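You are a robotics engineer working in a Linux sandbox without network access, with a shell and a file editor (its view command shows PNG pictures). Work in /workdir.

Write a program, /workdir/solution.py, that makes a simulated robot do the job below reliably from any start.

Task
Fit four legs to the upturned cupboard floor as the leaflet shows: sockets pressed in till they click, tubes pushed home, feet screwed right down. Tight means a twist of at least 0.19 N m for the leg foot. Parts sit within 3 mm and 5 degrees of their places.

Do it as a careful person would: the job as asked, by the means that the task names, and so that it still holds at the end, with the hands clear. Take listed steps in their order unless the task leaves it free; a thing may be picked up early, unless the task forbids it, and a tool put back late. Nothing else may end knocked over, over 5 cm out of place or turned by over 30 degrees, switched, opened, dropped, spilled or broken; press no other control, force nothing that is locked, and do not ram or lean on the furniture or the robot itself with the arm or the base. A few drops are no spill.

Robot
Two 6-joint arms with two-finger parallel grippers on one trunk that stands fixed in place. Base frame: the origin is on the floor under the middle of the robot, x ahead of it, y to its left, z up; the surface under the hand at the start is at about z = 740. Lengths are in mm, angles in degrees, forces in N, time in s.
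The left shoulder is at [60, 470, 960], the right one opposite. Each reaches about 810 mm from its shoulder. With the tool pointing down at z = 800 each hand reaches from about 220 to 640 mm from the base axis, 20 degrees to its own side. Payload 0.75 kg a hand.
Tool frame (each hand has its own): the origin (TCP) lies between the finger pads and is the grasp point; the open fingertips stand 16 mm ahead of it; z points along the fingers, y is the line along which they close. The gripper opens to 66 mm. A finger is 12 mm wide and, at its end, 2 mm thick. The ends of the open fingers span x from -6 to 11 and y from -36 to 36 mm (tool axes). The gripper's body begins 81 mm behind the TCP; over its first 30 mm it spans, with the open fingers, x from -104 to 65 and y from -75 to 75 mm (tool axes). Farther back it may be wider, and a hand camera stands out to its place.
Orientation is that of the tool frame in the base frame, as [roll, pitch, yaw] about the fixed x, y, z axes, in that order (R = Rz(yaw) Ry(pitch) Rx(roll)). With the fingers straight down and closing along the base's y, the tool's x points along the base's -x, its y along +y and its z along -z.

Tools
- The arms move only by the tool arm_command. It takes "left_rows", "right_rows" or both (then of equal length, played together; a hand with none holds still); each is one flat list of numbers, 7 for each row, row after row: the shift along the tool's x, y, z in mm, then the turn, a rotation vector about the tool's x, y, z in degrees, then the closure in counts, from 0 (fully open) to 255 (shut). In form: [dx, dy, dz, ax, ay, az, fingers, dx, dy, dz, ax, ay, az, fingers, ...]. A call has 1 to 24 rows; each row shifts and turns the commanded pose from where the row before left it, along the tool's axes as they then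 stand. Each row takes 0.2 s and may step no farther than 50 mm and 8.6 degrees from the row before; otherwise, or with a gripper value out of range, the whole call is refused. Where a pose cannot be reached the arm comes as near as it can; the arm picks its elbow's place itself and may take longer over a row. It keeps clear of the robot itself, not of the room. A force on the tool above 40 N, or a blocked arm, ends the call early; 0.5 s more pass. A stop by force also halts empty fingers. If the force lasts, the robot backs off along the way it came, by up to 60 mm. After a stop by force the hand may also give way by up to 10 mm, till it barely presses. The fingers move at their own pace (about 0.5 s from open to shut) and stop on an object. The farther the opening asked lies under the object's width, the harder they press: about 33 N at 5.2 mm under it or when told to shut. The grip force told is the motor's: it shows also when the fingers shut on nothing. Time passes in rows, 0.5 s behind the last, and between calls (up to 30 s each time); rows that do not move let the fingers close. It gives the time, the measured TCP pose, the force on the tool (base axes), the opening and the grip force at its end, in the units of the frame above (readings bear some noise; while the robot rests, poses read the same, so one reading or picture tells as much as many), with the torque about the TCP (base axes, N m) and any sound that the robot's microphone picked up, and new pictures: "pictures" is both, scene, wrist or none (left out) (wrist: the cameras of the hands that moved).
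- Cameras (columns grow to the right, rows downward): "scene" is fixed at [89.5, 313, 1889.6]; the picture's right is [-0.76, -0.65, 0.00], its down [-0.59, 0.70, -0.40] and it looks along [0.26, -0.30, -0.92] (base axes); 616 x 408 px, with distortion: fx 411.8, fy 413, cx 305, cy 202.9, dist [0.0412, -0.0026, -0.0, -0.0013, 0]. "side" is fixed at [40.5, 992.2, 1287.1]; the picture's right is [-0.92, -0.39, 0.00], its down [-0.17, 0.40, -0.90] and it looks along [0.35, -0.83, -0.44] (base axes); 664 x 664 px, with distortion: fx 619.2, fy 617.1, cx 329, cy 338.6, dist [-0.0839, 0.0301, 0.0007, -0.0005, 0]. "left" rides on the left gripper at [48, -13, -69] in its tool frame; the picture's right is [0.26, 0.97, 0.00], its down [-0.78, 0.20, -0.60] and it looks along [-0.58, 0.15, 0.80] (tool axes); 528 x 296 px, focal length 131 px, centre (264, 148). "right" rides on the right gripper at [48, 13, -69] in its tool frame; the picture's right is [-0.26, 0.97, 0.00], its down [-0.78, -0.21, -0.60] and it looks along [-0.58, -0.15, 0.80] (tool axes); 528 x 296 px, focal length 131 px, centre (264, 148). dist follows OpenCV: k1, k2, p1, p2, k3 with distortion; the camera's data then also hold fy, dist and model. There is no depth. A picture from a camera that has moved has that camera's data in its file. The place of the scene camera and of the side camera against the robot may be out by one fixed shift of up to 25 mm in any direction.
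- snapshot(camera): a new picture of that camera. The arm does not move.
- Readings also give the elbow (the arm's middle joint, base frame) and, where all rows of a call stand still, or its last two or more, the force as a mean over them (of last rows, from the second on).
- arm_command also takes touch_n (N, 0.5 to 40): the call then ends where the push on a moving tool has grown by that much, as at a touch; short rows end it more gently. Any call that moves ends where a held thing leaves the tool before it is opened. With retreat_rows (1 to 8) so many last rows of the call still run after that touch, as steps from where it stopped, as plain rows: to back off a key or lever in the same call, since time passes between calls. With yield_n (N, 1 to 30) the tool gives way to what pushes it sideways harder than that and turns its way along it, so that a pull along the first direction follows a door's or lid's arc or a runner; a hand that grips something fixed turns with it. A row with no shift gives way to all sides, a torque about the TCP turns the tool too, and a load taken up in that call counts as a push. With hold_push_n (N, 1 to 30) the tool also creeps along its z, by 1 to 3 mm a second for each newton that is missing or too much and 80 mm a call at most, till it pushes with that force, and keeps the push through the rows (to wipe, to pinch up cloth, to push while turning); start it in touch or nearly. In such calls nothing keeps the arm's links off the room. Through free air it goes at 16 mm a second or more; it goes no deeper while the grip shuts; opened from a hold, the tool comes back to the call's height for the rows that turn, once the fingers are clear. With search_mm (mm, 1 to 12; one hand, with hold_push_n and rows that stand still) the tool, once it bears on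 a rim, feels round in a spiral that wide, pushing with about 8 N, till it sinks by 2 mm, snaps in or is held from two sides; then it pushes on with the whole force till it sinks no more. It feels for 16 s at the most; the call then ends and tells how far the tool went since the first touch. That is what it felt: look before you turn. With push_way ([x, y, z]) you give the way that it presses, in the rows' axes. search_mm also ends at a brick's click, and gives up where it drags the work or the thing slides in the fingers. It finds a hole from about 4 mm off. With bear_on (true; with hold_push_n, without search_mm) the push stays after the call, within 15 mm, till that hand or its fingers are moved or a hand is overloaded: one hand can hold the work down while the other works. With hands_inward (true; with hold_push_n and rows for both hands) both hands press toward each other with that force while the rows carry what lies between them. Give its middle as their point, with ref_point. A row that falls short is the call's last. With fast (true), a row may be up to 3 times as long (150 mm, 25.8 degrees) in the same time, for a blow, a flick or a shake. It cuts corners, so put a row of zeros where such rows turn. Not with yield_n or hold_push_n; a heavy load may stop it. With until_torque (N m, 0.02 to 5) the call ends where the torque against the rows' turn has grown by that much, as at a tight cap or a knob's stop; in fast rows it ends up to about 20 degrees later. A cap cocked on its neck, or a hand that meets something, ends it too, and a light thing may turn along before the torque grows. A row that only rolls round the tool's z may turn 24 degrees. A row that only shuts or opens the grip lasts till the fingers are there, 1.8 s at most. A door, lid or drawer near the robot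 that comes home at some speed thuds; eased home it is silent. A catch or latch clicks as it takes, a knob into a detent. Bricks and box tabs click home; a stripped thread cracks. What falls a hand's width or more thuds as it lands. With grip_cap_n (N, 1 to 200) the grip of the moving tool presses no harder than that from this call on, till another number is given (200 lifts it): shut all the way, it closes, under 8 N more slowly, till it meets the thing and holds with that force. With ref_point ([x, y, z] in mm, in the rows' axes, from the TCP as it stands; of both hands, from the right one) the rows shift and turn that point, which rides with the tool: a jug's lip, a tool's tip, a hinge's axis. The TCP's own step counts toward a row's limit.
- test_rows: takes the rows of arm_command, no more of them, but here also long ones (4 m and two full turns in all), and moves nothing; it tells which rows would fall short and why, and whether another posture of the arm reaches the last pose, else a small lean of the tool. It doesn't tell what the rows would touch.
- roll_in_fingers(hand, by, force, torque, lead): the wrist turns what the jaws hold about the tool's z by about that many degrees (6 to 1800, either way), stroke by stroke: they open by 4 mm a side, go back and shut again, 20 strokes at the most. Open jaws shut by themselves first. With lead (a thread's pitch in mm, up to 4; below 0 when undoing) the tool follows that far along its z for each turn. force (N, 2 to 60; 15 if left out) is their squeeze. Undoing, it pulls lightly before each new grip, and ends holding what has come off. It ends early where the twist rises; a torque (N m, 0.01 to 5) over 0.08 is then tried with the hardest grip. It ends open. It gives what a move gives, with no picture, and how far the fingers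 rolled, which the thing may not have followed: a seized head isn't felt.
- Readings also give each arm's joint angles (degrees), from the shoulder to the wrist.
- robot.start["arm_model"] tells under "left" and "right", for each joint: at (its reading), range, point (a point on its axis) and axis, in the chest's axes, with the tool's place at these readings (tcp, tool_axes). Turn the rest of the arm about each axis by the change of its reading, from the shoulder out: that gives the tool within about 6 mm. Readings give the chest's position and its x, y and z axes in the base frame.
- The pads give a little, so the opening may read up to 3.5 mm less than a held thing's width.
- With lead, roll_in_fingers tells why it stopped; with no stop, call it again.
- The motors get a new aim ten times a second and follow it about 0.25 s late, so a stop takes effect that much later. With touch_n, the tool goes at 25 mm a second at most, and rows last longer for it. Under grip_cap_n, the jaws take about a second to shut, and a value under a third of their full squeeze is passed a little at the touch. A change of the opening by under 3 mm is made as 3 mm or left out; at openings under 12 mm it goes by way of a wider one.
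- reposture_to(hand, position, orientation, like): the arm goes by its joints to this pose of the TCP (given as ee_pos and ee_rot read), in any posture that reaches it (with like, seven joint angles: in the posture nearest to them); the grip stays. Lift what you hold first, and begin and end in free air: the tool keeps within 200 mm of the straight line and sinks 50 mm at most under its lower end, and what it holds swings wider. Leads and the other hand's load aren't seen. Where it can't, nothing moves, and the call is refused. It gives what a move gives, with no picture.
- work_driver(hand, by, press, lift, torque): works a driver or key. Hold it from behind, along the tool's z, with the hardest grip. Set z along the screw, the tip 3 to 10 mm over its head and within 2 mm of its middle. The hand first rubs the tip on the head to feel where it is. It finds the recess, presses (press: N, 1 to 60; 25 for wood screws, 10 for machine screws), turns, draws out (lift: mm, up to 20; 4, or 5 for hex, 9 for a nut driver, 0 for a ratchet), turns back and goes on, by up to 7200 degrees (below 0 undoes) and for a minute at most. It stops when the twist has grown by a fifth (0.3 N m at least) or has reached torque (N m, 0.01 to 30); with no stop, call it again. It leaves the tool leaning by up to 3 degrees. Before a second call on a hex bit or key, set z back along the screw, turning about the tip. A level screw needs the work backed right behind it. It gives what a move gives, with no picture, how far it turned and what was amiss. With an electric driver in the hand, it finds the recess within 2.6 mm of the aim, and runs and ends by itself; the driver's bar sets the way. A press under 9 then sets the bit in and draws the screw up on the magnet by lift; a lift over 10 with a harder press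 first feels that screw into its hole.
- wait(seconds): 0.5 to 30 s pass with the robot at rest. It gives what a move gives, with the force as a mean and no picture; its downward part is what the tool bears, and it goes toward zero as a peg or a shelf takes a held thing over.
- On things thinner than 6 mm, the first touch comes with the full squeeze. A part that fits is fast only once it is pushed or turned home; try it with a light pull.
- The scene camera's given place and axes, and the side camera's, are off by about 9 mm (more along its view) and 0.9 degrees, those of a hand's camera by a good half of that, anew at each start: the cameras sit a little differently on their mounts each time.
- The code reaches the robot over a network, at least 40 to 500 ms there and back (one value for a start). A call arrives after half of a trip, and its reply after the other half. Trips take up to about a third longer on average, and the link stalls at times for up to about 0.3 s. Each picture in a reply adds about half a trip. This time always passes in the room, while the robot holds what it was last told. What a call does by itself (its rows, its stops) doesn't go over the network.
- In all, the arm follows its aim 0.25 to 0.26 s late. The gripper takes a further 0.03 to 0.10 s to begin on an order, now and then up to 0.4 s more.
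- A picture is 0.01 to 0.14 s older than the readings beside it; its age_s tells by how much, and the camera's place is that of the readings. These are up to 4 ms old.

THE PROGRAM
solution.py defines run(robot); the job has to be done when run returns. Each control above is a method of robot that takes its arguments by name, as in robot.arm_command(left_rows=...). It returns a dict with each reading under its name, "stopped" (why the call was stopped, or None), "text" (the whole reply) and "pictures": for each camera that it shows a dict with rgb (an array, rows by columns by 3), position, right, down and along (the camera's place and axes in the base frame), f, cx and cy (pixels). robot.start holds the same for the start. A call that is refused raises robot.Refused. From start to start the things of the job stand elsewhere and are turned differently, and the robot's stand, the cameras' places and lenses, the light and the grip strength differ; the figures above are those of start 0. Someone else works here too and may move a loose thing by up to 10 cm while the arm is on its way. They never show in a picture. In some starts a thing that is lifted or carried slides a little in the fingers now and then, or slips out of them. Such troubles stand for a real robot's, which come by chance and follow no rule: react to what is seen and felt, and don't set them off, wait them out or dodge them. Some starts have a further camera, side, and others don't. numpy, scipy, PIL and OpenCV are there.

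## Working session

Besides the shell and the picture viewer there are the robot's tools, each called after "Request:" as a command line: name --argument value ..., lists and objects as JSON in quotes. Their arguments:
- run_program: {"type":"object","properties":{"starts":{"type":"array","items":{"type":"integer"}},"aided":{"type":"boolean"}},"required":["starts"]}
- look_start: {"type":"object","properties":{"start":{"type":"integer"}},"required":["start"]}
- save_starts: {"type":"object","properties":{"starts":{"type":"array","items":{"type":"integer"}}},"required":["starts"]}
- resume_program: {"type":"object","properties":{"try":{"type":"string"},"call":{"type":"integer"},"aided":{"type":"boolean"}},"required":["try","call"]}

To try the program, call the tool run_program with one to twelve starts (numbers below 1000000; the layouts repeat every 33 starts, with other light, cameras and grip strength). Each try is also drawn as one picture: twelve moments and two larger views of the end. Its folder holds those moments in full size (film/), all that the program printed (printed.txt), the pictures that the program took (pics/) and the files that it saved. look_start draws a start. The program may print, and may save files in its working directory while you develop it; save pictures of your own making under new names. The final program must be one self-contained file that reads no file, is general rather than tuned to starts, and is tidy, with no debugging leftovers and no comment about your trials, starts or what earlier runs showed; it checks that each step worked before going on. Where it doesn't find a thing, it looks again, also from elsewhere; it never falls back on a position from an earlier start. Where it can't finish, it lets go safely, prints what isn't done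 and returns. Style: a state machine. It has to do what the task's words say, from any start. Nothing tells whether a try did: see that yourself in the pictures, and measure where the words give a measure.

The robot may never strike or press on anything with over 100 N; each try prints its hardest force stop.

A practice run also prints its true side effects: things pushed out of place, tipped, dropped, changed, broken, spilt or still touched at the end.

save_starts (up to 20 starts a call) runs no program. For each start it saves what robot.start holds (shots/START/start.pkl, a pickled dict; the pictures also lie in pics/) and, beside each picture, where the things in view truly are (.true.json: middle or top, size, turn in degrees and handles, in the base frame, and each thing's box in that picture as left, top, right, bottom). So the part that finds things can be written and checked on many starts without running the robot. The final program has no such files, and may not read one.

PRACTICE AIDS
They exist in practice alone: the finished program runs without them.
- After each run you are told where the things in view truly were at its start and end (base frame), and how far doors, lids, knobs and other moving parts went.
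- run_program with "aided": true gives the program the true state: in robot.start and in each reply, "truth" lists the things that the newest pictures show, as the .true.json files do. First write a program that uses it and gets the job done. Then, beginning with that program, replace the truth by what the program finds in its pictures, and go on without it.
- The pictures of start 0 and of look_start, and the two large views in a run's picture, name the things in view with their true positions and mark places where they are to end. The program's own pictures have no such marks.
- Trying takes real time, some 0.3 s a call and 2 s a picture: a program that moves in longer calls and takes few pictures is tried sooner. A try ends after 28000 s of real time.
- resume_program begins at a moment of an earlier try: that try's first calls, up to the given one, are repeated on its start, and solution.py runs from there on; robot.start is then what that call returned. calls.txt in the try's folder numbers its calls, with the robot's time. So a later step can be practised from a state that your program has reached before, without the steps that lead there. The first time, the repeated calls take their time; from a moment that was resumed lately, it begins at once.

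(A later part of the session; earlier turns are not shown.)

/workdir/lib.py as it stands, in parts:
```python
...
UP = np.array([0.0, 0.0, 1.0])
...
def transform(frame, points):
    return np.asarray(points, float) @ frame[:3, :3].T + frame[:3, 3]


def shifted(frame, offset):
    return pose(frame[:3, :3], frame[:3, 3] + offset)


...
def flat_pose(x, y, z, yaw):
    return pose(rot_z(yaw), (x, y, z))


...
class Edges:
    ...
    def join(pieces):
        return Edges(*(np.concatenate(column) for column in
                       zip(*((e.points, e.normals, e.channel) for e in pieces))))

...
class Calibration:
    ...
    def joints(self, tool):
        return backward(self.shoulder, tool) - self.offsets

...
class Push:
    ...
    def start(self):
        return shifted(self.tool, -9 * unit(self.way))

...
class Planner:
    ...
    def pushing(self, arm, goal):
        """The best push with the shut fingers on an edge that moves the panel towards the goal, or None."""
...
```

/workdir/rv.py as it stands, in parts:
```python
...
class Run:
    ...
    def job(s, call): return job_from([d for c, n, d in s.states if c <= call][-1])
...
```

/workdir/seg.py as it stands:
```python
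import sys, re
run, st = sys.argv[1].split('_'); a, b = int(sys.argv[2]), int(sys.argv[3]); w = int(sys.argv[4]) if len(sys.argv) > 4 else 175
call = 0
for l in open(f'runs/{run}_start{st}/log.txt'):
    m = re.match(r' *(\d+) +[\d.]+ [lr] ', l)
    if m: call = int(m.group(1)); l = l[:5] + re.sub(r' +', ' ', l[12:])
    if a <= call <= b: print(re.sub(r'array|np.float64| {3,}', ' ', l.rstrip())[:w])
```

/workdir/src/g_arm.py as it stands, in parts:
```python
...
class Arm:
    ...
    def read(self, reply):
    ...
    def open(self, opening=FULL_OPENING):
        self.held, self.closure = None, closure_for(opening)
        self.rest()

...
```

```bash
cd /workdir && python3 - <<'EOF'
import glob,re
for f in sorted(glob.glob('runs/03[239]_*/log.txt')):
    L=open(f).read().split('\n'); out=[]
    for i,l in enumerate(L):
        if 'advance<drag' in l:
            g=lambda l:[float(x) for x in re.search(r'P\s+(\S+)\s+(\S+)\s+(\S+) z\s+(\S+)\s+(\S+) q6\s+\S+ F\s+(\S+)\s+(\S+)\s+(\S+)',l).groups()]
            if 'advance<drag' not in L[i-1]:
                a=g(L[i-1]); out.append('\n   lean %2.0f:'%((a[3]**2+a[4]**2)**.5))
            b=g(l); out.append('%.0f/%.0f/(%.0f,%.0f)'%(((b[0]-a[0])**2+(b[1]-a[1])**2)**.5,b[2]-a[2],(b[5]**2+b[6]**2)**.5,b[7]))
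    if out: print(f[5:-8],' '.join(out))
EOF
```

```text
032_start0 
   lean 28: 15/-1/(19,1) 43/1/(17,2) 75/3/(15,3) 102/6/(15,4) 102/5/(9,16)
032_start18 
   lean 34: 14/0/(14,2) 24/1/(16,1) 25/1/(12,8) 
   lean 34: 8/-1/(20,2) 9/-1/(11,10) 
   lean 34: 7/2/(16,0) 8/2/(14,0) 
   lean 34: 9/-1/(19,0) 9/-1/(13,8) 
   lean 33: 7/-1/(19,1) 7/-1/(18,3) 
   lean 29: 8/-3/(21,0) 11/-3/(10,1) 
   lean 12: 11/1/(14,6) 12/1/(8,11)
032_start19 
   lean 23: 11/1/(16,-2) 39/3/(16,1) 75/6/(14,4) 103/8/(15,6) 119/8/(16,10) 119/8/(10,20) 
   lean 33: 14/-2/(15,1) 16/-2/(16,-0)
032_start28 
   lean 34: 14/-2/(22,-0) 16/-1/(9,2) 
   lean 23: 14/2/(10,5) 15/1/(4,10) 
   lean 23: 16/1/(15,7) 
   lean 23: 13/0/(14,8)
032_start8 
   lean 34: 15/-1/(17,3) 40/0/(17,4) 56/1/(14,4) 56/1/(15,14)
032_start9 
   lean 34: 19/-3/(18,2) 43/-0/(16,2) 46/2/(8,2) 
   lean 34: 15/-1/(20,2) 43/2/(17,2) 66/3/(16,3) 66/3/(15,3) 
   lean  1: 14/2/(10,2) 12/-0/(4,2) 
   lean 34: 11/-3/(11,1) 12/-3/(16,8) 
   lean  0: 13/1/(12,6) 13/1/(5,13) 
   lean  6: 11/2/(10,6) 11/2/(3,12) 
   lean  0: 10/3/(11,3) 11/3/(5,11) 
   lean  0: 9/2/(5,6) 9/1/(5,8) 
   lean  0: 11/2/(10,3) 
   lean  0: 10/3/(8,4) 10/3/(4,11) 
   lean  0: 11/2/(8,5) 11/2/(4,14) 
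   lean  0: 10/2/(8,6) 
   lean  0: 10/3/(7,7) 10/2/(5,10) 
   lean  0: 12/2/(14,6) 12/2/(13,9) 
   lean  0: 10/2/(11,2) 
   lean  0: 9/0/(6,5) 9/0/(10,-2) 
   lean  0: 9/1/(11,3) 
   lean  0: 10/0/(9,5) 
   lean  0: 9/1/(13,3) 9/2/(10,-3) 
   lean  0: 10/2/(6,7) 10/2/(4,11) 
   lean  1: 11/1/(8,6) 11/1/(5,11) 
   lean  0: 9/2/(12,2) 
   lean  0: 11/2/(10,4) 
   lean  0: 13/3/(8,3) 14/3/(9,8) 
   lean  0: 10/1/(5,6) 
   lean  1: 9/1/(11,5) 9/0/(11,-1) 
   lean  0: 9/2/(8,2) 
   lean 33: 10/-4/(21,-1) 13/-2/(5,-0) 
   lean  0: 13/1/(16,7) 13/1/(9,13) 
   lean  0: 9/4/(15,4) 12/5/(14,15) 
   lean  0: 11/2/(8,8) 11/2/(5,12) 
   lean  0: 12/4/(12,4) 12/4/(3,10) 
   lean  0: 11/2/(7,5) 11/2/(5,11) 
   lean  0: 10/1/(8,6) 10/1/(7,1) 
   lean  0: 12/5/(8,4) 12/5/(4,12) 
   lean  0: 10/2/(13,4) 
   lean  0: 10/3/(11,4) 10/3/(5,13) 
   lean  0: 9/2/(6,4) 9/1/(4,10) 
   lean  0: 8/0/(6,4) 8/1/(10,-2) 
   lean  0: 10/1/(10,4) 11/1/(5,11) 
   lean  0: 9/1/(7,5) 9/1/(10,-2) 
   lean  0: 10/1/(10,3) 10/1/(5,8) 
   lean  6: 11/2/(11,4) 11/2/(3,10) 
   lean  6: 12/3/(11,5) 12/2/(3,8) 
   lean  0: 10/0/(7,5) 10/0/(9,-0) 
   lean  0: 11/3/(12,4) 11/3/(3,11) 
   lean  0: 10/2/(9,4) 10/2/(5,10) 
   lean  0: 10/0/(6,6) 
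   lean  6: 12/1/(12,5) 12/1/(3,10) 
   lean  0: 9/2/(6,6) 9/2/(8,2) 
   lean  0: 10/2/(5,5) 10/2/(9,-0) 
   lean  0: 10/2/(6,5) 10/2/(6,3) 
   lean  0: 9/2/(9,2) 
   lean  0: 12/2/(7,6) 12/2/(5,11) 
   lean  6: 12/2/(7,7) 13/1/(3,10) 
   lean  0: 10/2/(11,3) 
   lean  0: 11/2/(6,6) 11/1/(3,11) 
   lean  6: 12/2/(9,6) 12/1/(3,10) 
   lean  0: 10/1/(7,7) 
   lean  0: 10/2/(7,4) 
   lean  0: 10/3/(9,4) 10/2/(4,10) 
   lean  0: 10/2/(7,3) 
   lean  0: 9/1/(11,2) 9/1/(8,1) 
   lean  0: 10/1/(10,3) 10/1/(7,1) 
   lean  0: 9/2/(8,5) 9/2/(4,10) 
   lean  0: 10/2/(12,4) 10/2/(3,10) 
   lean  0: 9/1/(13,4) 
   lean  0: 10/1/(9,4) 
   lean  0: 11/1/(7,5) 
   lean  0: 10/1/(13,3) 
   lean  0: 10/0/(9,7) 10/0/(5,10) 
   lean  0: 10/2/(6,7) 10/2/(5,10) 
   lean  0: 10/0/(13,5) 
   lean  0: 10/2/(11,3) 
   lean  0: 10/1/(13,3) 
   lean  0: 11/1/(12,3) 
   lean  1: 9/2/(4,5) 9/2/(9,-1) 
   lean  0: 10/3/(10,4) 
   lean  0: 9/3/(12,2) 10/2/(3,11) 
   lean  1: 10/1/(9,4) 
   lean  0: 9/0/(5,7) 
   lean  0: 10/1/(9,5) 
   lean  0: 10/1/(6,5) 
   lean  0: 12/1/(13,5) 12/1/(9,-1) 
   lean  0: 9/1/(9,5) 
   lean  0: 9/1/(13,3) 
   lean  0: 9/1/(13,3) 10/1/(5,10) 
   lean  0: 11/0/(9,4) 
   lean  0: 10/2/(15,6) 
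   lean  0: 9/2/(9,3) 
   lean  0: 10/1/(11,5) 10/1/(8,-2) 
   lean  0: 10/1/(10,2) 
   lean  0: 10/1/(13,6) 
   lean  0: 10/3/(8,6) 10/3/(5,11) 
   lean  0: 9/1/(6,5) 
   lean  1: 10/4/(11,1) 10/3/(5,9) 
   lean  1: 10/1/(11,3) 
   lean  0: 10/1/(14,4) 
   lean  0: 10/2/(9,4) 
   lean  0: 11/4/(13,2) 11/4/(4,9) 
   lean  0: 11/3/(7,3) 11/3/(8,-1) 
   lean  0: 8/0/(11,5) 
   lean  6: 12/1/(12,4) 12/1/(9,-1) 
   lean  0: 10/2/(10,3) 
   lean  0: 10/1/(11,3) 
   lean  0: 10/2/(10,4) 
   lean  0: 10/1/(11,4) 
   lean  0: 10/2/(5,6)
033_start0 
   lean 29: 19/1/(18,1) 48/3/(11,1) 74/6/(17,4) 96/7/(16,5) 
   lean  6: 18/2/(15,5) 48/1/(14,5) 78/-1/(14,6) 96/-1/(15,5)
033_start18 
   lean 33: 18/-3/(19,0) 30/-2/(18,0) 33/-1/(7,1)
033_start19 
   lean 23: 17/1/(17,0) 48/4/(16,1) 74/6/(14,4) 102/7/(15,6) 121/7/(15,11) 121/7/(10,24) 121/6/(11,28) 121/6/(12,30) 
   lean 34: 20/-2/(17,-0) 23/-3/(15,0) 
   lean 28: 14/-1/(15,6) 46/3/(16,10) 69/4/(20,14) 99/4/(21,20) 132/5/(25,28)
033_start8 
   lean 28: 21/-3/(16,1) 47/-1/(17,1) 60/1/(16,1)
033_start9 
   lean 38: 20/0/(19,3) 49/2/(17,4) 49/2/(7,12) 49/2/(9,16) 49/2/(13,14) 
   lean 34: 20/-2/(15,2) 46/2/(17,2) 73/4/(15,4) 74/4/(7,13) 74/4/(7,15) 74/4/(9,18) 
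   lean 33: 16/-0/(19,-1) 25/1/(19,-0) 
   lean 12: 19/4/(20,6) 43/6/(14,10) 72/7/(19,14) 107/6/(17,14) 108/6/(17,14) 115/6/(14,15)
039_start10 
   lean 23: 22/-1/(15,-0) 47/2/(16,-1) 75/5/(15,2) 103/6/(15,5) 121/7/(16,8) 121/7/(10,22) 121/7/(12,26) 121/7/(9,31) 
   lean 29: 26/-1/(19,1) 27/-0/(17,2) 
   lean 28: 14/-1/(15,11) 50/2/(17,14) 74/2/(21,22) 106/3/(21,23) 129/3/(20,25)
039_start15 
   lean 11: 17/2/(19,-1) 48/5/(17,1) 71/7/(18,4) 72/7/(17,7) 72/7/(12,20) 72/6/(13,25) 
   lean 12: 23/4/(18,4) 
   lean 23: 17/2/(18,8) 51/1/(16,8) 75/2/(14,8)
039_start20 
   lean 23: 19/0/(17,-2) 48/4/(17,0) 50/4/(16,0) 
   lean  7: 20/4/(20,3) 44/6/(19,8) 44/6/(19,15) 44/6/(13,20) 49/6/(12,20)
039_start23 
   lean 29: 20/-1/(18,-0) 49/2/(16,0) 76/6/(16,2) 100/7/(15,4) 
   lean 23: 18/1/(12,7) 43/4/(18,10) 73/5/(19,15) 104/5/(18,21)
039_start26 
   lean 29: 21/1/(18,2) 46/2/(17,3) 77/4/(16,3) 103/6/(16,4) 
   lean 18: 20/1/(18,-0) 46/3/(17,1) 84/6/(16,4) 83/6/(8,16) 83/5/(9,19) 82/4/(10,20) 
   lean  6: 30/5/(21,4) 30/6/(11,6) 30/6/(14,10) 29/6/(14,12)
039_start30 
   lean 34: 20/0/(19,2) 43/2/(17,4) 76/4/(14,5) 89/5/(15,6) 89/5/(11,18) 89/5/(12,20) 89/5/(10,25) 
   lean 33: 20/-1/(13,-0) 51/2/(17,1) 
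   lean 17: 16/-2/(21,-3) 32/2/(15,-2) 
   lean 18: 19/2/(14,4) 45/4/(22,10) 45/4/(11,9) 45/4/(12,12) 45/4/(12,22) 
   lean  0: 22/4/(18,5) 45/7/(19,11) 74/7/(22,16) 99/7/(22,21) 117/7/(22,24) 116/7/(15,23) 116/7/(16,27) 115/7/(13,1)
039_start4 
   lean 34: 19/-1/(17,1) 48/1/(12,2) 76/4/(15,3) 108/6/(14,5) 108/6/(9,13) 
   lean 12: 15/2/(15,6) 45/4/(17,10) 73/4/(16,14) 105/4/(19,20) 108/4/(16,26) 108/4/(18,30) 108/4/(1,-1)
039_start5 
   lean 34: 17/2/(20,2) 45/4/(17,4) 75/6/(17,5) 105/7/(17,7) 123/8/(15,10) 
   lean 23: 21/-2/(13,-2) 23/-2/(17,-0) 
   lean 12: 22/0/(15,4) 37/1/(15,3) 
   lean 29: 19/-1/(20,-0) 49/2/(18,-1) 62/3/(17,1) 
   lean 18: 18/1/(16,5) 47/1/(16,8) 73/1/(16,11) 103/1/(19,13) 127/1/(19,15) 154/1/(17,13) 167/1/(21,16) 171/1/(24,19) 173/1/(24,20) 173/1/(13,22)
039_start8 
   lean 29: 19/-3/(19,-0) 48/-0/(17,1) 61/1/(16,1)
```

```bash
cd /workdir && python3 seg.py 039_10 929 940 150 | cut -c1-150; echo; python3 seg.py 039_28 764 776 150 | cut -c1-150; echo;  python3 seg.py 039_20 195 206 150 | cut -c1-170; echo; python3 seg.py 039_20 1261 1266 150 | cut -c1-150
```

```text
 929 l hook<settle P 430.9 55.4 931.5 z 0.1 0.0 q6 159 F 6.4 -7.6 -0.8 M 0.13 e [ 0.3 -2.1 -0.3 0.1 0.1 0.0] g 65.9
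 930 l look<see_foot P 430.9 55.5 931.6 z 0.1 0.0 q6 159 F 6.6 -8.4 -0.6 M 0.12 e [ 0.3 -2.1 -0.3 0.1 0.1 0.0] g 65.9
 TRUE tube(442,63,823.0 t0 y-177) foot(442,63,890.0 t0 y-126) sock(441,63,766.0 t0 y-177) pane(354,196,758.0 t0 y-89)
 see_foot 0.2s foot(433.7,56.3,888.9 t0.1)
 931 l roll<over_foot P 430.2 57.3 932.6 z -0.2 0.4 q6 -155 F 0.1 -0.6 -2.6 M -0.09 e [ 0.3 -2.0 -0.3 0.0 -0.4 -0.7] g 65.9
 932 l hook<settle P 434.6 55.3 928.7 z 0.0 -0.2 q6 -156 F 12.2 -14.6 1.2 M 0.07 e [ 0.2 -2.3 -0.1 0.2 -0.1 -0.1] g 65.9
 933 l trim<settle P 433.5 56.9 929.2 z -0.2 0.0 q6 -156 F 12.1 -14.1 0.9 M -0.03 e [ 0.2 -1.9 -0.6 0.1 0.4 -0.2] g 65.9
 934 l advance<advance_to P 435.5 56.2 924.9 z 0.3 -0.2 q6 -156 F 10.4 -12.2 1.2 M 0.05 e [ 0.2 -2.0 0.2 -0.1 -0.3 -0.2] g 65.9
 935 l trim<advance_to P 432.4 58.2 923.1 z -0.4 0.2 q6 -156 F 5.7 -6.7 -0.6 M 0.05 e [ 0.2 -1.8 -0.5 -0.3 -0.1 -0.1] g 65.9
 936 l advance<advance_to P 433.8 55.5 922.9 z -0.1 -0.5 q6 -156 F 5.3 -5.8 1.7 M 0.04 e [ 0.2 -1.9 0.8 -0.1 -0.9 -0.2] g 65.9
 937 l advance<advance_to P 434.2 55.2 918.2 z -0.0 -0.7 q6 -156 F 6.3 -6.9 1.9 M 0.06 e [ 0.2 -1.8 0.9 0.0 -0.9 -0.2] g 65.9
 938 l trim<advance_to P 433.4 57.0 913.6 z -0.2 -0.1 q6 -156 F 8.8 -10.1 1.3 M 0.05 e [ 0.2 -1.8 0.2 0.0 -0.1 -0.3] g 65.9
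 939 l advance<advance_to P 434.5 56.0 913.3 z 0.1 -0.4 q6 -156 F 6.2 -7.1 2.5 M 0.04 e [ 0.2 -1.8 0.8 -0.0 -0.8 -0.2] g 65.9
 940 l advance<advance_to P 434.1 56.8 899.7 z -0.1 -0.3 q6 -156 F 1.2 -1.3 3.3 M 0.09 e [ 0.1 -0.8 0.1 0.1 -0.3 -0.3] g 65.9
!!! TROUBLE the fingers did not get down around the foot
=== RECOVER call 940 t 1748

 764 l hook<settle P 503.2 171.6 929.5 z -0.2 0.1 q6 98 F 0.8 -2.2 2.8 M 0.13 e [ 0.1 -0.3 -0.3 0.1 0.1 0.2] g 66.0
 765 l look<see_foot P 503.2 171.7 929.3 z -0.3 0.1 q6 98 F 1.3 -1.2 2.5 M 0.12 e [ 0.1 -0.4 -0.2 0.1 0.0 0.2] g 66.0
 TRUE tube(495,165,823.0 t0 y-59) foot(495,165,879.5 t0 y138) sock(494,165,765.5 t0 y165) pane(409,9,758.0 t0 y-90)
 see_foot 0.1s foot(506.2,171.8,878.8 t0.0)
 766 l roll<over_foot P 503.3 173.4 925.2 z -0.6 0.6 q6 -160 F -3.5 2.6 0.2 M -0.10 e [ 0.0 -0.8 -0.4 -0.0 -0.0 -0.4] g 66.0
 767 l hook<settle P 506.2 170.2 921.3 z 0.0 -0.2 q6 -161 F 2.0 -2.2 2.5 M 0.13 e [ 0.1 -0.9 0.0 0.1 -0.2 0.3] g 66.0
 768 l trim<settle P 505.5 171.5 921.1 z -0.2 0.2 q6 -161 F -3.0 1.8 0.7 M 0.07 e [ 0.1 -0.9 -0.0 0.3 -0.0 0.2] g 66.0
 769 l advance<advance_to P 507.5 170.9 913.0 z 0.1 0.0 q6 -161 F 4.1 -3.5 2.6 M 0.09 e [ 0.1 -1.1 0.5 0.3 -0.4 0.2] g 66.0
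 770 l trim<advance_to P 505.1 173.6 909.3 z -0.4 0.7 q6 -161 F 5.9 -3.9 1.2 M 0.00 e [ 0.1 -1.0 -0.3 -0.0 0.1 0.3] g 66.0
 771 l advance<advance_to P 506.4 173.0 904.8 z 0.0 0.4 q6 -161 F 3.0 -3.3 3.6 M 0.03 e [ 0.1 -0.8 -0.1 -0.0 -0.1 0.3] g 66.0
 772 l trim<advance_to P 506.0 172.3 904.6 z -0.1 0.2 q6 -161 F 0.2 -0.9 1.7 M 0.03 e [ 0.1 -0.8 -0.2 -0.2 -0.2 0.3] g 66.0
 773 l advance<advance_to P 506.5 172.0 903.4 z 0.0 0.1 q6 -161 F 2.0 -1.9 2.3 M 0.04 e [ 0.0 -0.6 0.3 -0.2 -0.7 0.2] g 66.0
 774 l advance<advance_to P 506.5 171.0 898.6 z 0.3 -0.2 q6 -161 F 2.2 -2.1 3.2 M 0.08 e [ 0.1 -0.5 -0.1 -0.0 -0.1 0.3] g 66.0
 775 l advance<advance_to P 507.0 170.8 894.0 z 0.1 -0.1 q6 -161 F 0.2 -0.7 2.7 M 0.06 e [ 0.0 -0.8 0.5 0.0 -0.5 0.2] g 66.0
 776 l trim<advance_to P 504.9 173.0 890.4 z -0.3 0.3 q6 -161 F 2.9 -2.2 1.5 M -0.03 e [ 0.0 -0.7 -0.4 0.0 0.2 0.2] g 66.0
!!! TROUBLE the fingers did not get down around the foot
=== RECOVER call 776 t 1306

 195 l advance<advance_to P 282.9 206.6 793.6 z 0.8 -0.2 q6 -6 F -0.5 0.0 6.7 M 0.07 e [ 0.4 -0.2 -0.2 -0.0 0.1 0.3] g 38.0
 196 l advance<advance_to P 283.0 206.6 793.6 z 0.8 -0.2 q6 -6 F -4.2 2.1 15.4 M 0.05 e [ 0.4 0.3 -0.1 -0.0 -0.4 0.3] g 38.0
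 197 l press<press_socket P 283.0 206.6 793.6 z 0.9 -0.2 q6 -6 F -3.7 1.4 20.4 M 0.06 e [ 0.4 0.8 0.2 0.1 -0.3 0.3] g 38.0
 198 l press<press_socket P 283.1 206.9 793.3 z 0.9 -0.3 q6 -5 F -4.1 2.4 24.2 M -0.04 e [ 0.4 1.4 0.5 0.1 -0.2 -0.0] g 38.0
 199 l press<press_socket P 282.7 207.1 792.8 z 0.8 -0.1 q6 -5 F -3.7 2.0 29.3 M 0.08 e [ 0.4 1.6 0.7 0.1 -0.4 0.2] g 38.0
 200 l press<press_socket P 280.6 209.4 789.8 z 0.3 0.1 q6 -5 F -4.9 4.1 30.0 M 0.08 e [ 0.3 1.9 0.6 0.4 -0.3 -0.4] g 38.0
 201 l press<press_socket P 280.4 209.5 789.7 z 0.2 0.2 q6 -5 F -4.7 3.5 39.1 M 0.01 e [ 0.3 2.4 0.7 0.4 -1.0 -0.3] g 38.0 stopped in row 5 (left hand
!!! TROUBLE stopped in row 5 (left hand): the force on the tool passed its limit at 40 N (the readings are from after the stop); the commanded pose is
=== RECOVER call 201 t 363
 202 l relax<get_clear P 280.7 209.0 790.3 z 0.4 0.1 q6 -5 F 0.5 -1.7 -4.0 M 0.07 e [ 0.0 -0.8 -0.3 -0.0 0.1 0.0] g 38.0
 203 l rest<get_clear P 281.2 209.0 790.4 z 0.4 0.0 q6 -5 F 0.4 -1.3 -4.9 M 0.14 e [-0.0 -0.8 -0.2 -0.0 0.1 -0.0] g 38.0
 204 l travel<get_clear P 279.6 209.8 828.8 z 0.5 -0.2 q6 -5 F -0.3 0.4 -5.6 M -0.03 e [ 0.1 -0.7 -1.0 0.1 0.8 -0.1] g 38.0
 205 l anchor<get_clear P 279.4 210.4 829.6 z 0.3 0.1 q6 -5 F -1.6 0.8 -1.6 M -0.01 e [ 0.1 -0.8 -0.8 0.1 0.2 -0.1] g 38.0
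 206 l travel<go P 337.9 67.0 986.7 z -0.3 0.3 q6 -0 F -6.9 10.6 -4.1 M 0.05 e [-0.5 -0.5 -1.3 0.1 0.1 -0.1] g 38.0

1261 r advance<advance_to P 456.1 -77.8 914.2 z 0.2 0.2 q6 -161 F 9.3 7.6 9.5 M 0.07 e [ 0.2 -0.9 0.7 0.2 -0.4 0.3] g 40.7
1262 r press<tighten P 456.9 -78.0 913.7 z 0.4 0.3 q6 -161 F -0.7 -2.4 15.0 M 0.11 e [0.3 1.0 0.2 0.2 0.3 0.3] g 40.7
1263 r press<tighten P 457.1 -77.5 913.6 z 0.2 0.1 q6 -161 F 0.1 -1.2 20.0 M 0.10 e [ 0.3 1.0 1.7 0.2 -0.6 0.1] g 40.7
1264 r press<tighten P 456.3 -77.8 913.8 z 0.2 0.1 q6 -161 F -7.0 -7.1 25.4 M -0.11 e [ 0.2 2.5 1.9 0.2 -0.4 0.2] g 40.7
1265 r press<tighten P 457.5 -77.2 913.6 z 0.4 0.2 q6 -161 F 9.6 8.1 36.9 M 0.13 e [ 0.3 3.0 2.3 0.3 -0.1 0.1] g 40.7
1266 r roll<tighten P 457.1 -77.6 914.1 z 0.6 -0.0 q6 -143 F 5.6 3.8 35.6 M -0.04 e [ 0.2 3.1 2.2 0.5 -0.2 2.3] g 40.7 stopped in row 3 (right hand): 
!!! TROUBLE stopped in row 3 (right hand): the force on the tool passed its limit at 40 N (the readings are from after the stop); the commanded pose i
=== RECOVER call 1266 t 2136
```

```bash
cd /workdir && grep -h "see_load" runs/03[39]_*/log.txt | grep sock | python3 -c "
import sys,re,numpy as np
v=np.array([[float(x) for x in re.search(r'\[(.*?)\]',l).group(1).split(',')] for l in sys.stdin]); print(len(v), np.percentile(v,[0,2,10,50,90,98,100],axis=0).round(1).T)"
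python3 seg.py 039_23 318 332 200 | grep -v "^ *[0-9]* . \(hook\|trim\|adv\)"; grep -n "PICK\|TROUBLE" runs/039_start23/log.txt | sed -n 6,10p | cut -c1-140; echo; python3 seg.py 039_30 84 93 200 | cut -c1-260; echo;  grep "find_parts\|PICK\|TROUBLE" runs/039_start5/log.txt | awk 'length>230 || /PICK.*tube|TROUB/' | cut -c1-420 | head -12
```

```text
200 [[-11.2  -4.5  -0.9   0.3   2.    9.6  16.6]
 [ -0.6  -0.4  -0.2   0.1   0.4   0.6   0.6]
 [ 10.9  14.1  16.6  18.3  19.6  21.4  25.5]]
 318 r rest<open P 68.7 -218.2 1060.3 z 0.1 -0.5 q6 -1 F 0.0 1.1 0.1 M 0.03 e [ 0.1 -0.6 -0.4 -0.1 -0.0 0.4] g 60.2
 319 r travel<go P 362.2 -44.5 855.2 z -0.3 -0.6 q6 -5 F -7.5 -10.2 -0.6 M -0.06 e [-0.0 -0.5 -0.7 0.1 -0.6 -0.3] g 60.2
 320 r look<approach P 362.6 -43.8 854.8 z -0.3 -0.5 q6 -5 F -7.4 -10.9 0.4 M -0.07 e [-0.0 -0.7 -0.5 0.0 -0.6 -0.3] g 60.2
 TRUE sock(367,-40,778.5 t0 y156) pane(368,58,758.0 t0 y-89)
 find_parts 0.4s sock(363.7,-40.7,777.5 t1.1) tube(281.2,-31.7,775.0 t90.0)
 322 r look<pick P 365.7 -40.0 822.7 z 0.3 0.6 q6 -6 F 2.0 1.6 2.9 M 0.10 e [ 0.3 -0.3 -0.5 0.0 0.2 0.3] g 60.2
 TRUE sock(367,-40,778.5 t0 y156) pane(368,58,758.0 t0 y-89)
 align_part sock(364.0,-40.6,777.2 t0.6) 68 1.00
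 330 r rest<shut P 363.3 -40.4 797.1 z -0.1 0.0 q6 -5 F 3.5 3.8 5.5 M 0.07 e [ 0.1 -0.5 -0.2 0.2 0.0 -0.1] g 38.8
=== FIT call 331 t 596
!!! TROUBLE no posture for fitting the socket
=== RECOVER call 331 t 596
 332 r relax<get_clear P 362.3 -40.8 822.4 z -0.8 -0.5 q6 -5 F -3.4 -3.9 -1.0 M -0.02 e [-0.0 -1.1 -0.9 -0.0 -0.1 -0.2] g 38.8
397:=== PICK call 286 t 517 left sock(654.6,353.6,761.8 t31.4) pitch 45 open 60 -> sock(360.0,-40.0,778.5 t0.0)
434:=== PICK call 314 t 569 right sock(364.2,-41.7,779.8 t0.0) pitch 0 open 60 -> hole 1
457:!!! TROUBLE no posture for fitting the socket
482:=== PICK call 348 t 623 left tube(281.2,-31.7,775.0 t90.0) pitch 55 open 54 -> tube(420.0,100.0,818.0 t0.0)
502:=== PICK call 360 t 646 right sock(359.4,-60.3,777.0 t0.0) pitch 0 open 60 -> hole 1

  84 l travel<park P 174.6 166.6 1062.8 z 3.1 -4.6 q6 1 F 2.8 -5.9 1.5 M -0.08 e [-17.7 -10.3 9.0 0.2 1.8 -0.5] g 65.9
  85 l travel<park P 77.0 201.8 1059.7 z 1.6 -3.8 q6 1 F 0.8 -6.0 1.0 M -0.03 e [-0.4 -0.9 -0.3 0.1 0.2 -0.3] g 65.9
  86 l anchor<park P 76.5 202.6 1059.6 z 1.6 -3.6 q6 0 F 0.6 -5.6 0.9 M -0.05 e [-0.3 -0.8 -0.4 0.1 0.0 -0.2] g 65.9
  87 r anchor<take_over P 75.6 -205.2 1062.0 z 1.1 2.7 q6 -0 F -0.6 1.0 -0.6 M 0.02 e [ 0.1 -0.5 -0.5 -0.1 -0.1 -0.0] g 65.9
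  88 r rest<open P 75.6 -205.1 1062.0 z 1.1 2.7 q6 -0 F 0.0 1.2 0.1 M -0.01 e [ 0.1 -0.5 -0.5 -0.1 -0.1 -0.1] g 3.0
  89 r travel<feel_height P 421.0 -41.6 964.1 z -0.0 -0.4 q6 -4 F -10.5 -12.8 -3.7 M -0.09 e [ 0.1 -1.2 0.3 0.3 -0.6 -0.2] g 3.0
!!! TROUBLE no free way for the right hand
=== RECOVER call 89 t 166
  90 r relax<get_clear P 420.7 -41.9 964.6 z -0.2 -0.6 q6 -4 F -7.1 -8.5 -1.3 M -0.01 e [-0.0 -1.2 0.4 0.0 -0.7 0.1] g 3.0
  91 r rest<get_clear P 420.8 -41.9 964.6 z -0.2 -0.6 q6 -4 F -7.1 -8.0 -2.1 M -0.03 e [-0.0 -1.3 0.5 0.0 -0.7 0.1] g 3.0
  92 r rest<open P 421.9 -41.7 964.3 z 0.1 -0.6 q6 -4 F -1.3 -1.6 0.8 M -0.01 e [ 0.0 -1.3 0.5 0.2 -0.5 0.0] g 18.9
  93 r travel<get_clear P 410.1 -55.4 997.9 z -0.6 -1.4 q6 -4 F 10.9 12.9 2.4 M 0.01 e [ 0.0 -2.3 0.0 -0.0 -0.0 0.0] g 18.9

       find_parts 3.3s sock(389.2,355.9,777.4 t28.0) foot(423.1,-373.6,760.9 t0.4) foot(526.7,528.3,760.8 t0.5) foot(400.6,460.5,760.7 t0.6) foot(643.7,-368.4,760.8 t0.8) sock(474.6,356.6,777.2 t31.6) sock(559.8,357.3,777.0 t36.0) sock(710.4,398.7,761.1 t33.0) tube(654.8,-283.3,800.4 t2.0) tube(720.1,-296.9,800.4 t2.2) tube(489.9,-212.5,799.9 t1.3) tube(354.1,-239.4,800.2 t1.3)
       find_parts 7.4s foot(525.6,539.5,757.4 t1.7) foot(396.2,467.8,760.5 t0.4) sock(391.5,361.7,761.3 t0.2) foot(644.2,-367.2,760.7 t0.8) foot(424.5,-372.6,760.1 t0.7) sock(570.9,365.3,761.7 t1.5) sock(482.5,363.4,761.6 t2.1) sock(714.7,411.8,758.4 t29.2) tube(722.3,-298.3,799.4 t0.3) tube(655.3,-284.4,799.7 t0.9) tube(502.0,-219.2,800.0 t0.5) tube(358.1,-253.2,794.4 t1.5)
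=== PICK call 343 t 654 right tube(502.0,-219.2,800.0 t0.0) pitch 0 open 54 -> hole 3
=== PICK call 351 t 666 right tube(358.1,-253.2,794.4 t0.0) pitch 0 open 54 -> hole 1
=== PICK call 359 t 678 right tube(490.8,-213.8,797.9 t0.0) pitch 0 open 54 -> hole 3
=== PICK call 400 t 748 right tube(354.1,-241.1,796.3 t0.0) pitch 0 open 54 -> hole 1
=== PICK call 442 t 816 right tube(655.3,-284.4,799.7 t0.0) pitch 15 open 54 -> tube(440.0,40.0,818.0 t0.0)
=== PICK call 467 t 863 left tube(442.0,42.8,820.9 t0.0) pitch 0 open 54 -> hole 2
!!! TROUBLE no loose tube is in sight
=== PICK call 554 t 1002 right tube(744.8,-307.5,796.1 t0.0) pitch 38 open 54 -> tube(440.0,80.0,818.0 t0.0)
=== PICK call 562 t 1015 right tube(722.1,-298.2,799.4 t0.0) pitch 30 open 54 -> tube(440.0,80.0,818.0 t0.0)
=== PICK call 589 t 1062 left tube(444.0,87.7,816.6 t0.0) pitch 0 open 54 -> hole 0
```

```bash
cd /workdir && python3 - <<'EOF'
from rv import *
r=Run('039_start15'); job=r.job(1179); print([ (c,n) for c,n,d in r.states if 1170<c<1200])
job.world.panel=flat_pose(349.4,194.5,758,1.0)
arm=job.arms[0]; p=job.planner.pushing(arm,job.panel_goal)
for t in (shifted(p.start,UP*35),p.start,p.end): print(t[:3,3].round(), arm.calibration.joints(t).round(1), transform(t,[(0,0,-200),(-122,0,-85),(-122,0,-145),(66,0,-64)]).round().tolist())
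print(start(15)['arm_model']['left']['range'])
EOF
sed -n '1184,1186p' runs/039_start15/calls.txt | cut -c1-300
```

```text
[(1178, 'CHOOSE'), (1178, 'SLIDE'), (1192, 'RECOVER')]
[200. 213. 800.] [-46.8  22.7 120.2 -25.5  62.1  -0.4] [[300.0, 215.0, 973.0], [335.0, 154.0, 820.0], [365.0, 155.0, 872.0], [182.0, 246.0, 884.0]]
[200. 213. 765.] [-46.8  28.4 120.2 -27.1  57.    2.5] [[300.0, 215.0, 938.0], [335.0, 154.0, 785.0], [365.0, 155.0, 837.0], [182.0, 246.0, 849.0]]
[274. 196. 765.] [-40.9  35.8 104.  -22.1  66.3   2. ] [[374.0, 197.0, 938.0], [410.0, 137.0, 785.0], [439.0, 138.0, 837.0], [256.0, 228.0, 849.0]]
1184 2360.1 s arm_command
1185 2361.2 s arm_command
1186 2362.3 s arm_commandTraceback (most recent call last):
  File "<stdin>", line 6, in <module>
NameError: name 'start' is not defined. Did you mean: 'Part'?
```

```bash
cd /workdir && wc -l src/*.py && cat build.sh && cat ed.py && cat src/g_arm.py
```

```text
   125 src/a_geometry.py
    59 src/b_kinematics.py
   295 src/c_view.py
   219 src/d_parts.py
    77 src/e_calibration.py
   274 src/f_survey.py
   273 src/g_arm.py
   409 src/h_planning.py
   429 src/i_skills.py
   231 src/j_job.py
   100 src/z_debug.py
  2491 total
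#!/bin/bash
# build.sh lib  -> lib.py (all modules) ; build.sh dev FILE -> solution.py with hooks ; build.sh final
cd /workdir
cat src/[a-y]_*.py > lib.py
if [ "$1" = dev ]; then cat lib.py src/z_debug.py $2 > solution.py; fi
if [ "$1" = final ]; then cp lib.py solution.py; fi
def sub(path, old, new, count=1):
    path='/workdir/src/'+path; s=open(path).read(); assert old in s, (path, old[:60]); open(path,'w').write(s.replace(old,new,count))
def between(path, a, b, new):
    path='/workdir/src/'+path; s=open(path).read(); i=s.index(a); j=s.index(b,i+1) if b else len(s); open(path,'w').write(s[:i]+new+s[j:])


# ---------------------------------------------------------------------------------------------
# Moving an arm
# ---------------------------------------------------------------------------------------------

# What the microphone tells when a socket clicks in and when it is levered out.
CLICK, UNCLICK = "snap", "pop"


class Trouble(Exception):
    """A step did not go as planned."""


class Stopped(Trouble):
    """The robot ended a move early."""


def closure_for(opening):
    return int(round(255 * (1 - opening / FULL_OPENING)))


class Arm:
    """Steers one arm in its joints, making up for their play, sag and softness.

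    aim holds the joint angles of the commanded pose and q the measured ones. A joint follows its
    aim only once the friction is overcome; sense tells which way each one was last drawn.
    """

    PLAY = np.array([0.6, 1.1, 1.0, 0.25, 0.4, 0.6])
    SAG = np.array([0.0, -0.9, -0.3, 0.0, 0.0, 0.0])
    STIFFNESS = np.array([1.4, 4.1, 4.1, 1.5, 1.5, 1.0])

    def __init__(self, robot, side):
        self.robot, self.side = robot, side
        self.sign = 1 if side == "left" else -1
        self.shoulder = np.add(robot.start["chest position"], robot.start["arm_model"][side]["point"][1])
        self.held, self.closure, self.sound = None, 0, None
        self.read(robot.start)
        mount = inverse(forward(self.shoulder, self.q)) @ camera_pose(robot.start["pictures"][side])
        self.calibration = Calibration(self.shoulder, mount)
        self.aim, self.sense, self.slack = self.q.copy(), np.zeros(6), np.zeros(6)

    @property
    def tool(self):
        return self.calibration.tool(self.q)

    @property
    def load(self):
        """The held part in the base frame."""
        return self.held.moved(self.tool)

    @property
    def tip(self):
        """The lower end of the held part in the tool's frame."""
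        return transform(self.held.frame, UP * SHAPES[self.held.kind][0, 1])

    @property
    def grips(self):
        return self.closure == 255 and self.opening > 20

    def tool_for(self, target):
        """The nearest tool pose in which the held part is at a target."""
        return motion_between(self.load, target) @ self.tool

    def read(self, reply):
        def value(name):
            return reply[f"{self.side}_{name}"]
        rotation = Rotation.from_euler("xyz", value("ee_rot"), degrees=True).as_matrix()
        self.q = backward(self.shoulder, pose(rotation, value("ee_pos")))
        self.force = np.array(reply.get(f"{self.side}_mean force", value("wrist_force")))
        self.opening, self.readings = value("finger_gap"), value("joint angles")
        for sound in (CLICK, UNCLICK):
            if sound in str(reply.get("heard", "")):
                self.sound = sound

    def send(self, rows, **options):
        reply = self.robot.arm_command(**{f"{self.side}_rows": [float(x) for x in np.ravel(rows)]}, **options)
        self.read(reply)
        if "stopped in row" in (reply["stopped"] or ""):
            self.aim, self.sense, self.slack = self.q.copy(), np.zeros(6), self.SAG
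            raise Stopped(reply["stopped"])
        if self.held and not self.grips:
            raise Trouble(f"the {self.held.kind} slipped out of the {self.side} hand")
        return reply

    def rows_to(self, goal, step):
        """Rows that take the aim to the goal, evenly in the joints and at most step mm apart."""
        rolling = np.abs(goal - self.aim)[:5].max() < 1e-6
        for count in itertools.count(1):
            frames = [forward(self.shoulder, q) for q in np.linspace(self.aim, goal, count + 1)]
            moves = [inverse(a) @ b for a, b in zip(frames, frames[1:])]
            rows = np.array([[*move[:3, 3], *to_rotvec(move[:3, :3]), self.closure] for move in moves])
            if (np.linalg.norm(rows[:, :3], axis=1).max() <= step
                    and np.linalg.norm(rows[:, 3:6], axis=1).max() <= (23.0 if rolling else 8.4)):
                break
        if rolling:
            rows[:, :5] = 0.0
        self.aim = np.array(goal)
        return list(rows)

    def follow(self, aims, step, rest=1, **options):
        """Plays a series of aims and then some rows at rest."""
        rows = [row for aim in aims for row in self.rows_to(aim, step)] + [[0] * 6 + [self.closure]] * rest
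        while len(rows) > 24:
            self.send(rows[:22])
            rows = rows[22:]
        return self.send(rows, **options)

    def anchor(self):
        """Makes the robot's commanded pose equal to the aim; for use in free air."""
        frame = forward(self.shoulder, self.aim)
        angles = Rotation.from_matrix(frame[:3, :3]).as_euler("xyz", degrees=True)
        self.read(self.robot.reposture_to(hand=self.side, position=frame[:3, 3].tolist(),
                                          orientation=angles.tolist(), like=list(self.readings)))

    def travel(self, route):
        """Goes through free air by way of some postures."""
        self.follow([q + self.SAG for q in route], 32 if self.held else 45)
        self.sense, self.slack = np.zeros(6), self.SAG

    def sense_for(self, q, way):
        change = self.calibration.joints(shifted(self.calibration.tool(q), 10 * unit(way))) - q
        return np.where(change < -0.03, -1.0, 1.0)

    def turn_round(self, changes):
        """How far the aims have to move before the joints follow these changes."""
        sense = np.where(np.abs(changes) > 0.1, np.sign(changes), self.sense)
        taken_up = (sense - self.sense) * self.PLAY / 2
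        self.sense, self.slack = sense, self.slack + taken_up
        return taken_up

    def hook(self, target, sense):
        """Moves the joints to a target so that each arrives in the given sense."""
        error = target - self.q
        ahead = error * sense
        hooked = (self.sense != sense) | (ahead < -0.06)
        unknown = self.PLAY * (self.sense != sense) * np.where(self.sense == 0, 0.3, 0.8)
        goal = self.aim + np.where(hooked | (ahead > 0), error, 0) + sense * unknown
        start = np.where(hooked & (ahead < 1.6 * self.PLAY), goal - sense * 1.6 * self.PLAY, self.aim)
        shares = ([0, 0] if np.any(start != self.aim) else []) + [0.45, 0.75, 0.92, 1]
        self.follow([start + (goal - start) * share for share in shares], 12)
        self.sense = sense

    def trim(self, tip, offset):
        """Shifts a point of the tool a little by the wrist joints alone, which have the least play."""
        here = transform(self.tool, tip)
        slopes = [transform(self.calibration.tool(self.q + step), tip) - here for step in np.eye(6)[3:5]]
        changes = np.r_[0, 0, 0, np.linalg.lstsq(np.transpose(slopes), offset, rcond=None)[0], 0]
        self.follow([self.aim + changes + self.turn_round(changes) / 2], 12, rest=2)

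    def settle(self, tool, way=-UP, tip=(0, 0, 0), tolerance=1.0):
        """Brings a point of the tool onto its line of approach, with the play taken up for that way."""
        target = self.calibration.joints(tool)
        sense = self.sense_for(target, way)
        for _ in range(5):
            miss = transform(self.tool, tip) - transform(tool, tip)
            along = miss @ unit(way)
            aside = miss - along * unit(way)
            if (not np.array_equal(sense[:3], self.sense[:3]) or np.linalg.norm(aside) > 3.2 or abs(along) > 4.0
                    or angle_between(self.tool[:3, 2], tool[:3, 2]) > 1.5):
                self.hook(target, sense)
            elif np.linalg.norm(aside) > tolerance:
                self.trim(tip, -aside)
            else:
                break
        self.slack = self.aim - self.q

    def advance(self, offset, step=4.0, force=(0, 0, 0)):
        """Shifts the tool a short way in a straight line, on which it builds up a force."""
        here, count = self.tool, int(np.ceil(np.linalg.norm(offset) / 15))
        changes = [self.calibration.joints(shifted(here, np.multiply(offset, k / count))) - self.q
                   + self.give(force) * k / count for k in range(1, count + 1)]
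        taken_up = self.turn_round(changes[-1])
        self.follow([self.aim + taken_up + change for change in [0] + changes], step)

    def advance_to(self, tool, way, stage, tip=(0, 0, 0), tolerance=1.5):
        """Steers a point of the tool to its place in stages, until it is there or held up; gives the miss."""
        def miss():
            return transform(tool, tip) - transform(self.tool, tip)

        due, friction = miss() @ way, np.clip(self.force[2], 3.0, 6.0)
        for _ in range(16):
            rest = miss() @ way
            if rest < 1.5 or rest - due > 18.0 or self.force[2] > friction + 6.0:
                break
            length = rest / np.ceil(rest / stage)
            self.advance(way * length)
            due -= length
            aside = miss() - (miss() @ way) * way
            if self.force[2] < friction + 2.5 and np.linalg.norm(aside) > tolerance:
                self.trim(tip, aside)
        return np.linalg.norm(miss())

    def lower(self, distance):
        """Goes straight down until the tool is held up, so far at the most."""
        self.advance_to(shifted(self.tool, -UP * distance), -UP, 5.0, tolerance=np.inf)

    def stir(self, angle):
        """Swings the wrist in a spiral, out to an angle and back."""
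        turns = np.linspace(0, 1, 23)[1:]
        radii = angle * np.interp(turns, (0, 0.1, 0.55, 0.85, 1), (0, 0.5, 1, 1, 0))
        swings = [(0, 0, 0, *heading(1100 * turn)[:2] * radius, 0) for turn, radius in zip(turns, radii)]
        self.follow(self.aim + np.array(swings), 12, rest=2)

    def give(self, force, q=None):
        """How far the aim has to lead the joints for the tool to exert a force."""
        return joint_torques(self.shoulder, self.q if q is None else q, force) / self.STIFFNESS

    def press(self, *levels, until=None):
        """Presses straight down until the force reads each level in turn, or until a sound is heard."""
        start, lead = self.tool, self.give(-UP)
        for newtons in np.repeat(levels, 3):
            missing = min(newtons - self.force[2], 38.0 - np.linalg.norm(self.force))
            if missing > 2.0 and not (until and self.sound == until):
                exerted = lead @ (self.aim - self.q - self.slack) / (lead @ lead)
                sunk = self.calibration.joints(shifted(start, UP * (self.tool[2, 3] - start[2, 3])))
                goal = sunk + self.slack + lead * (exerted + 0.9 * missing)
                self.follow(np.linspace(self.aim, goal, 4)[1:], 6, rest=2)

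    def shove(self, newtons):
        """Adds a short push to a press; the robot's force limit ends it."""
        with contextlib.suppress(Stopped):
            self.follow([self.aim + self.give(-UP * newtons)], 50)

    def drag(self, goal, force):
        """Draws the tool to a place in stages, each of which makes up for the last, while it exerts a force."""
        start = self.tool[:3, 3]
        way, length = unit(goal - start), np.linalg.norm(goal - start)
        for done in [*np.arange(22, length - 10, 28), *[length] * 4]:
            offset = start + way * done - self.tool[:3, 3]
            if offset @ way > 2.0:
                self.advance(offset, 5, force)
                force = 0 * force

    def relax(self):
        """Takes all load off the tool without moving it."""
        self.follow([self.q + self.slack - self.sense * self.PLAY / 2], 6)
        self.slack = self.slack - self.sense * self.PLAY / 2
        self.sense = np.zeros(6)

    def roll(self, angle):
        self.follow([self.aim + (0, 0, 0, 0, 0, angle)], 1, rest=2)

    def twist(self, **options):
        """Rolls on while the press grows until the robot ends the move; tells whether the torque ended it."""
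        row = self.give(-UP * 2.5) + (0, 0, 0, 0, 0, 7)
        try:
            self.follow([self.aim + count * row for count in range(1, 13)], 50, **options)
        except Stopped as stop:
            return "torque grew" in str(stop)
        return False

    def rest(self):
        self.follow([], 0, rest=2)

    def open(self, opening=FULL_OPENING):
        self.held, self.closure = None, closure_for(opening)
        self.rest()

    def shut(self, width):
        """Closes the fingers in small steps, so that they do not fling a part that they meet askew."""
        steps = [closure_for(opening) for opening in np.arange(self.opening - 4, width - 3, -4)]
        self.closure = 255
        self.send([[0] * 6 + [closure] for closure in [*steps, 255, 255]])

    def picture(self):
        return self.follow([], 0, pictures="wrist")["pictures"][self.side]

    def look(self):
        view = View(self.picture(), self.calibration.camera(self.q))
        view.block_hand(self.tool, self.opening, 1.5)
        return view
```

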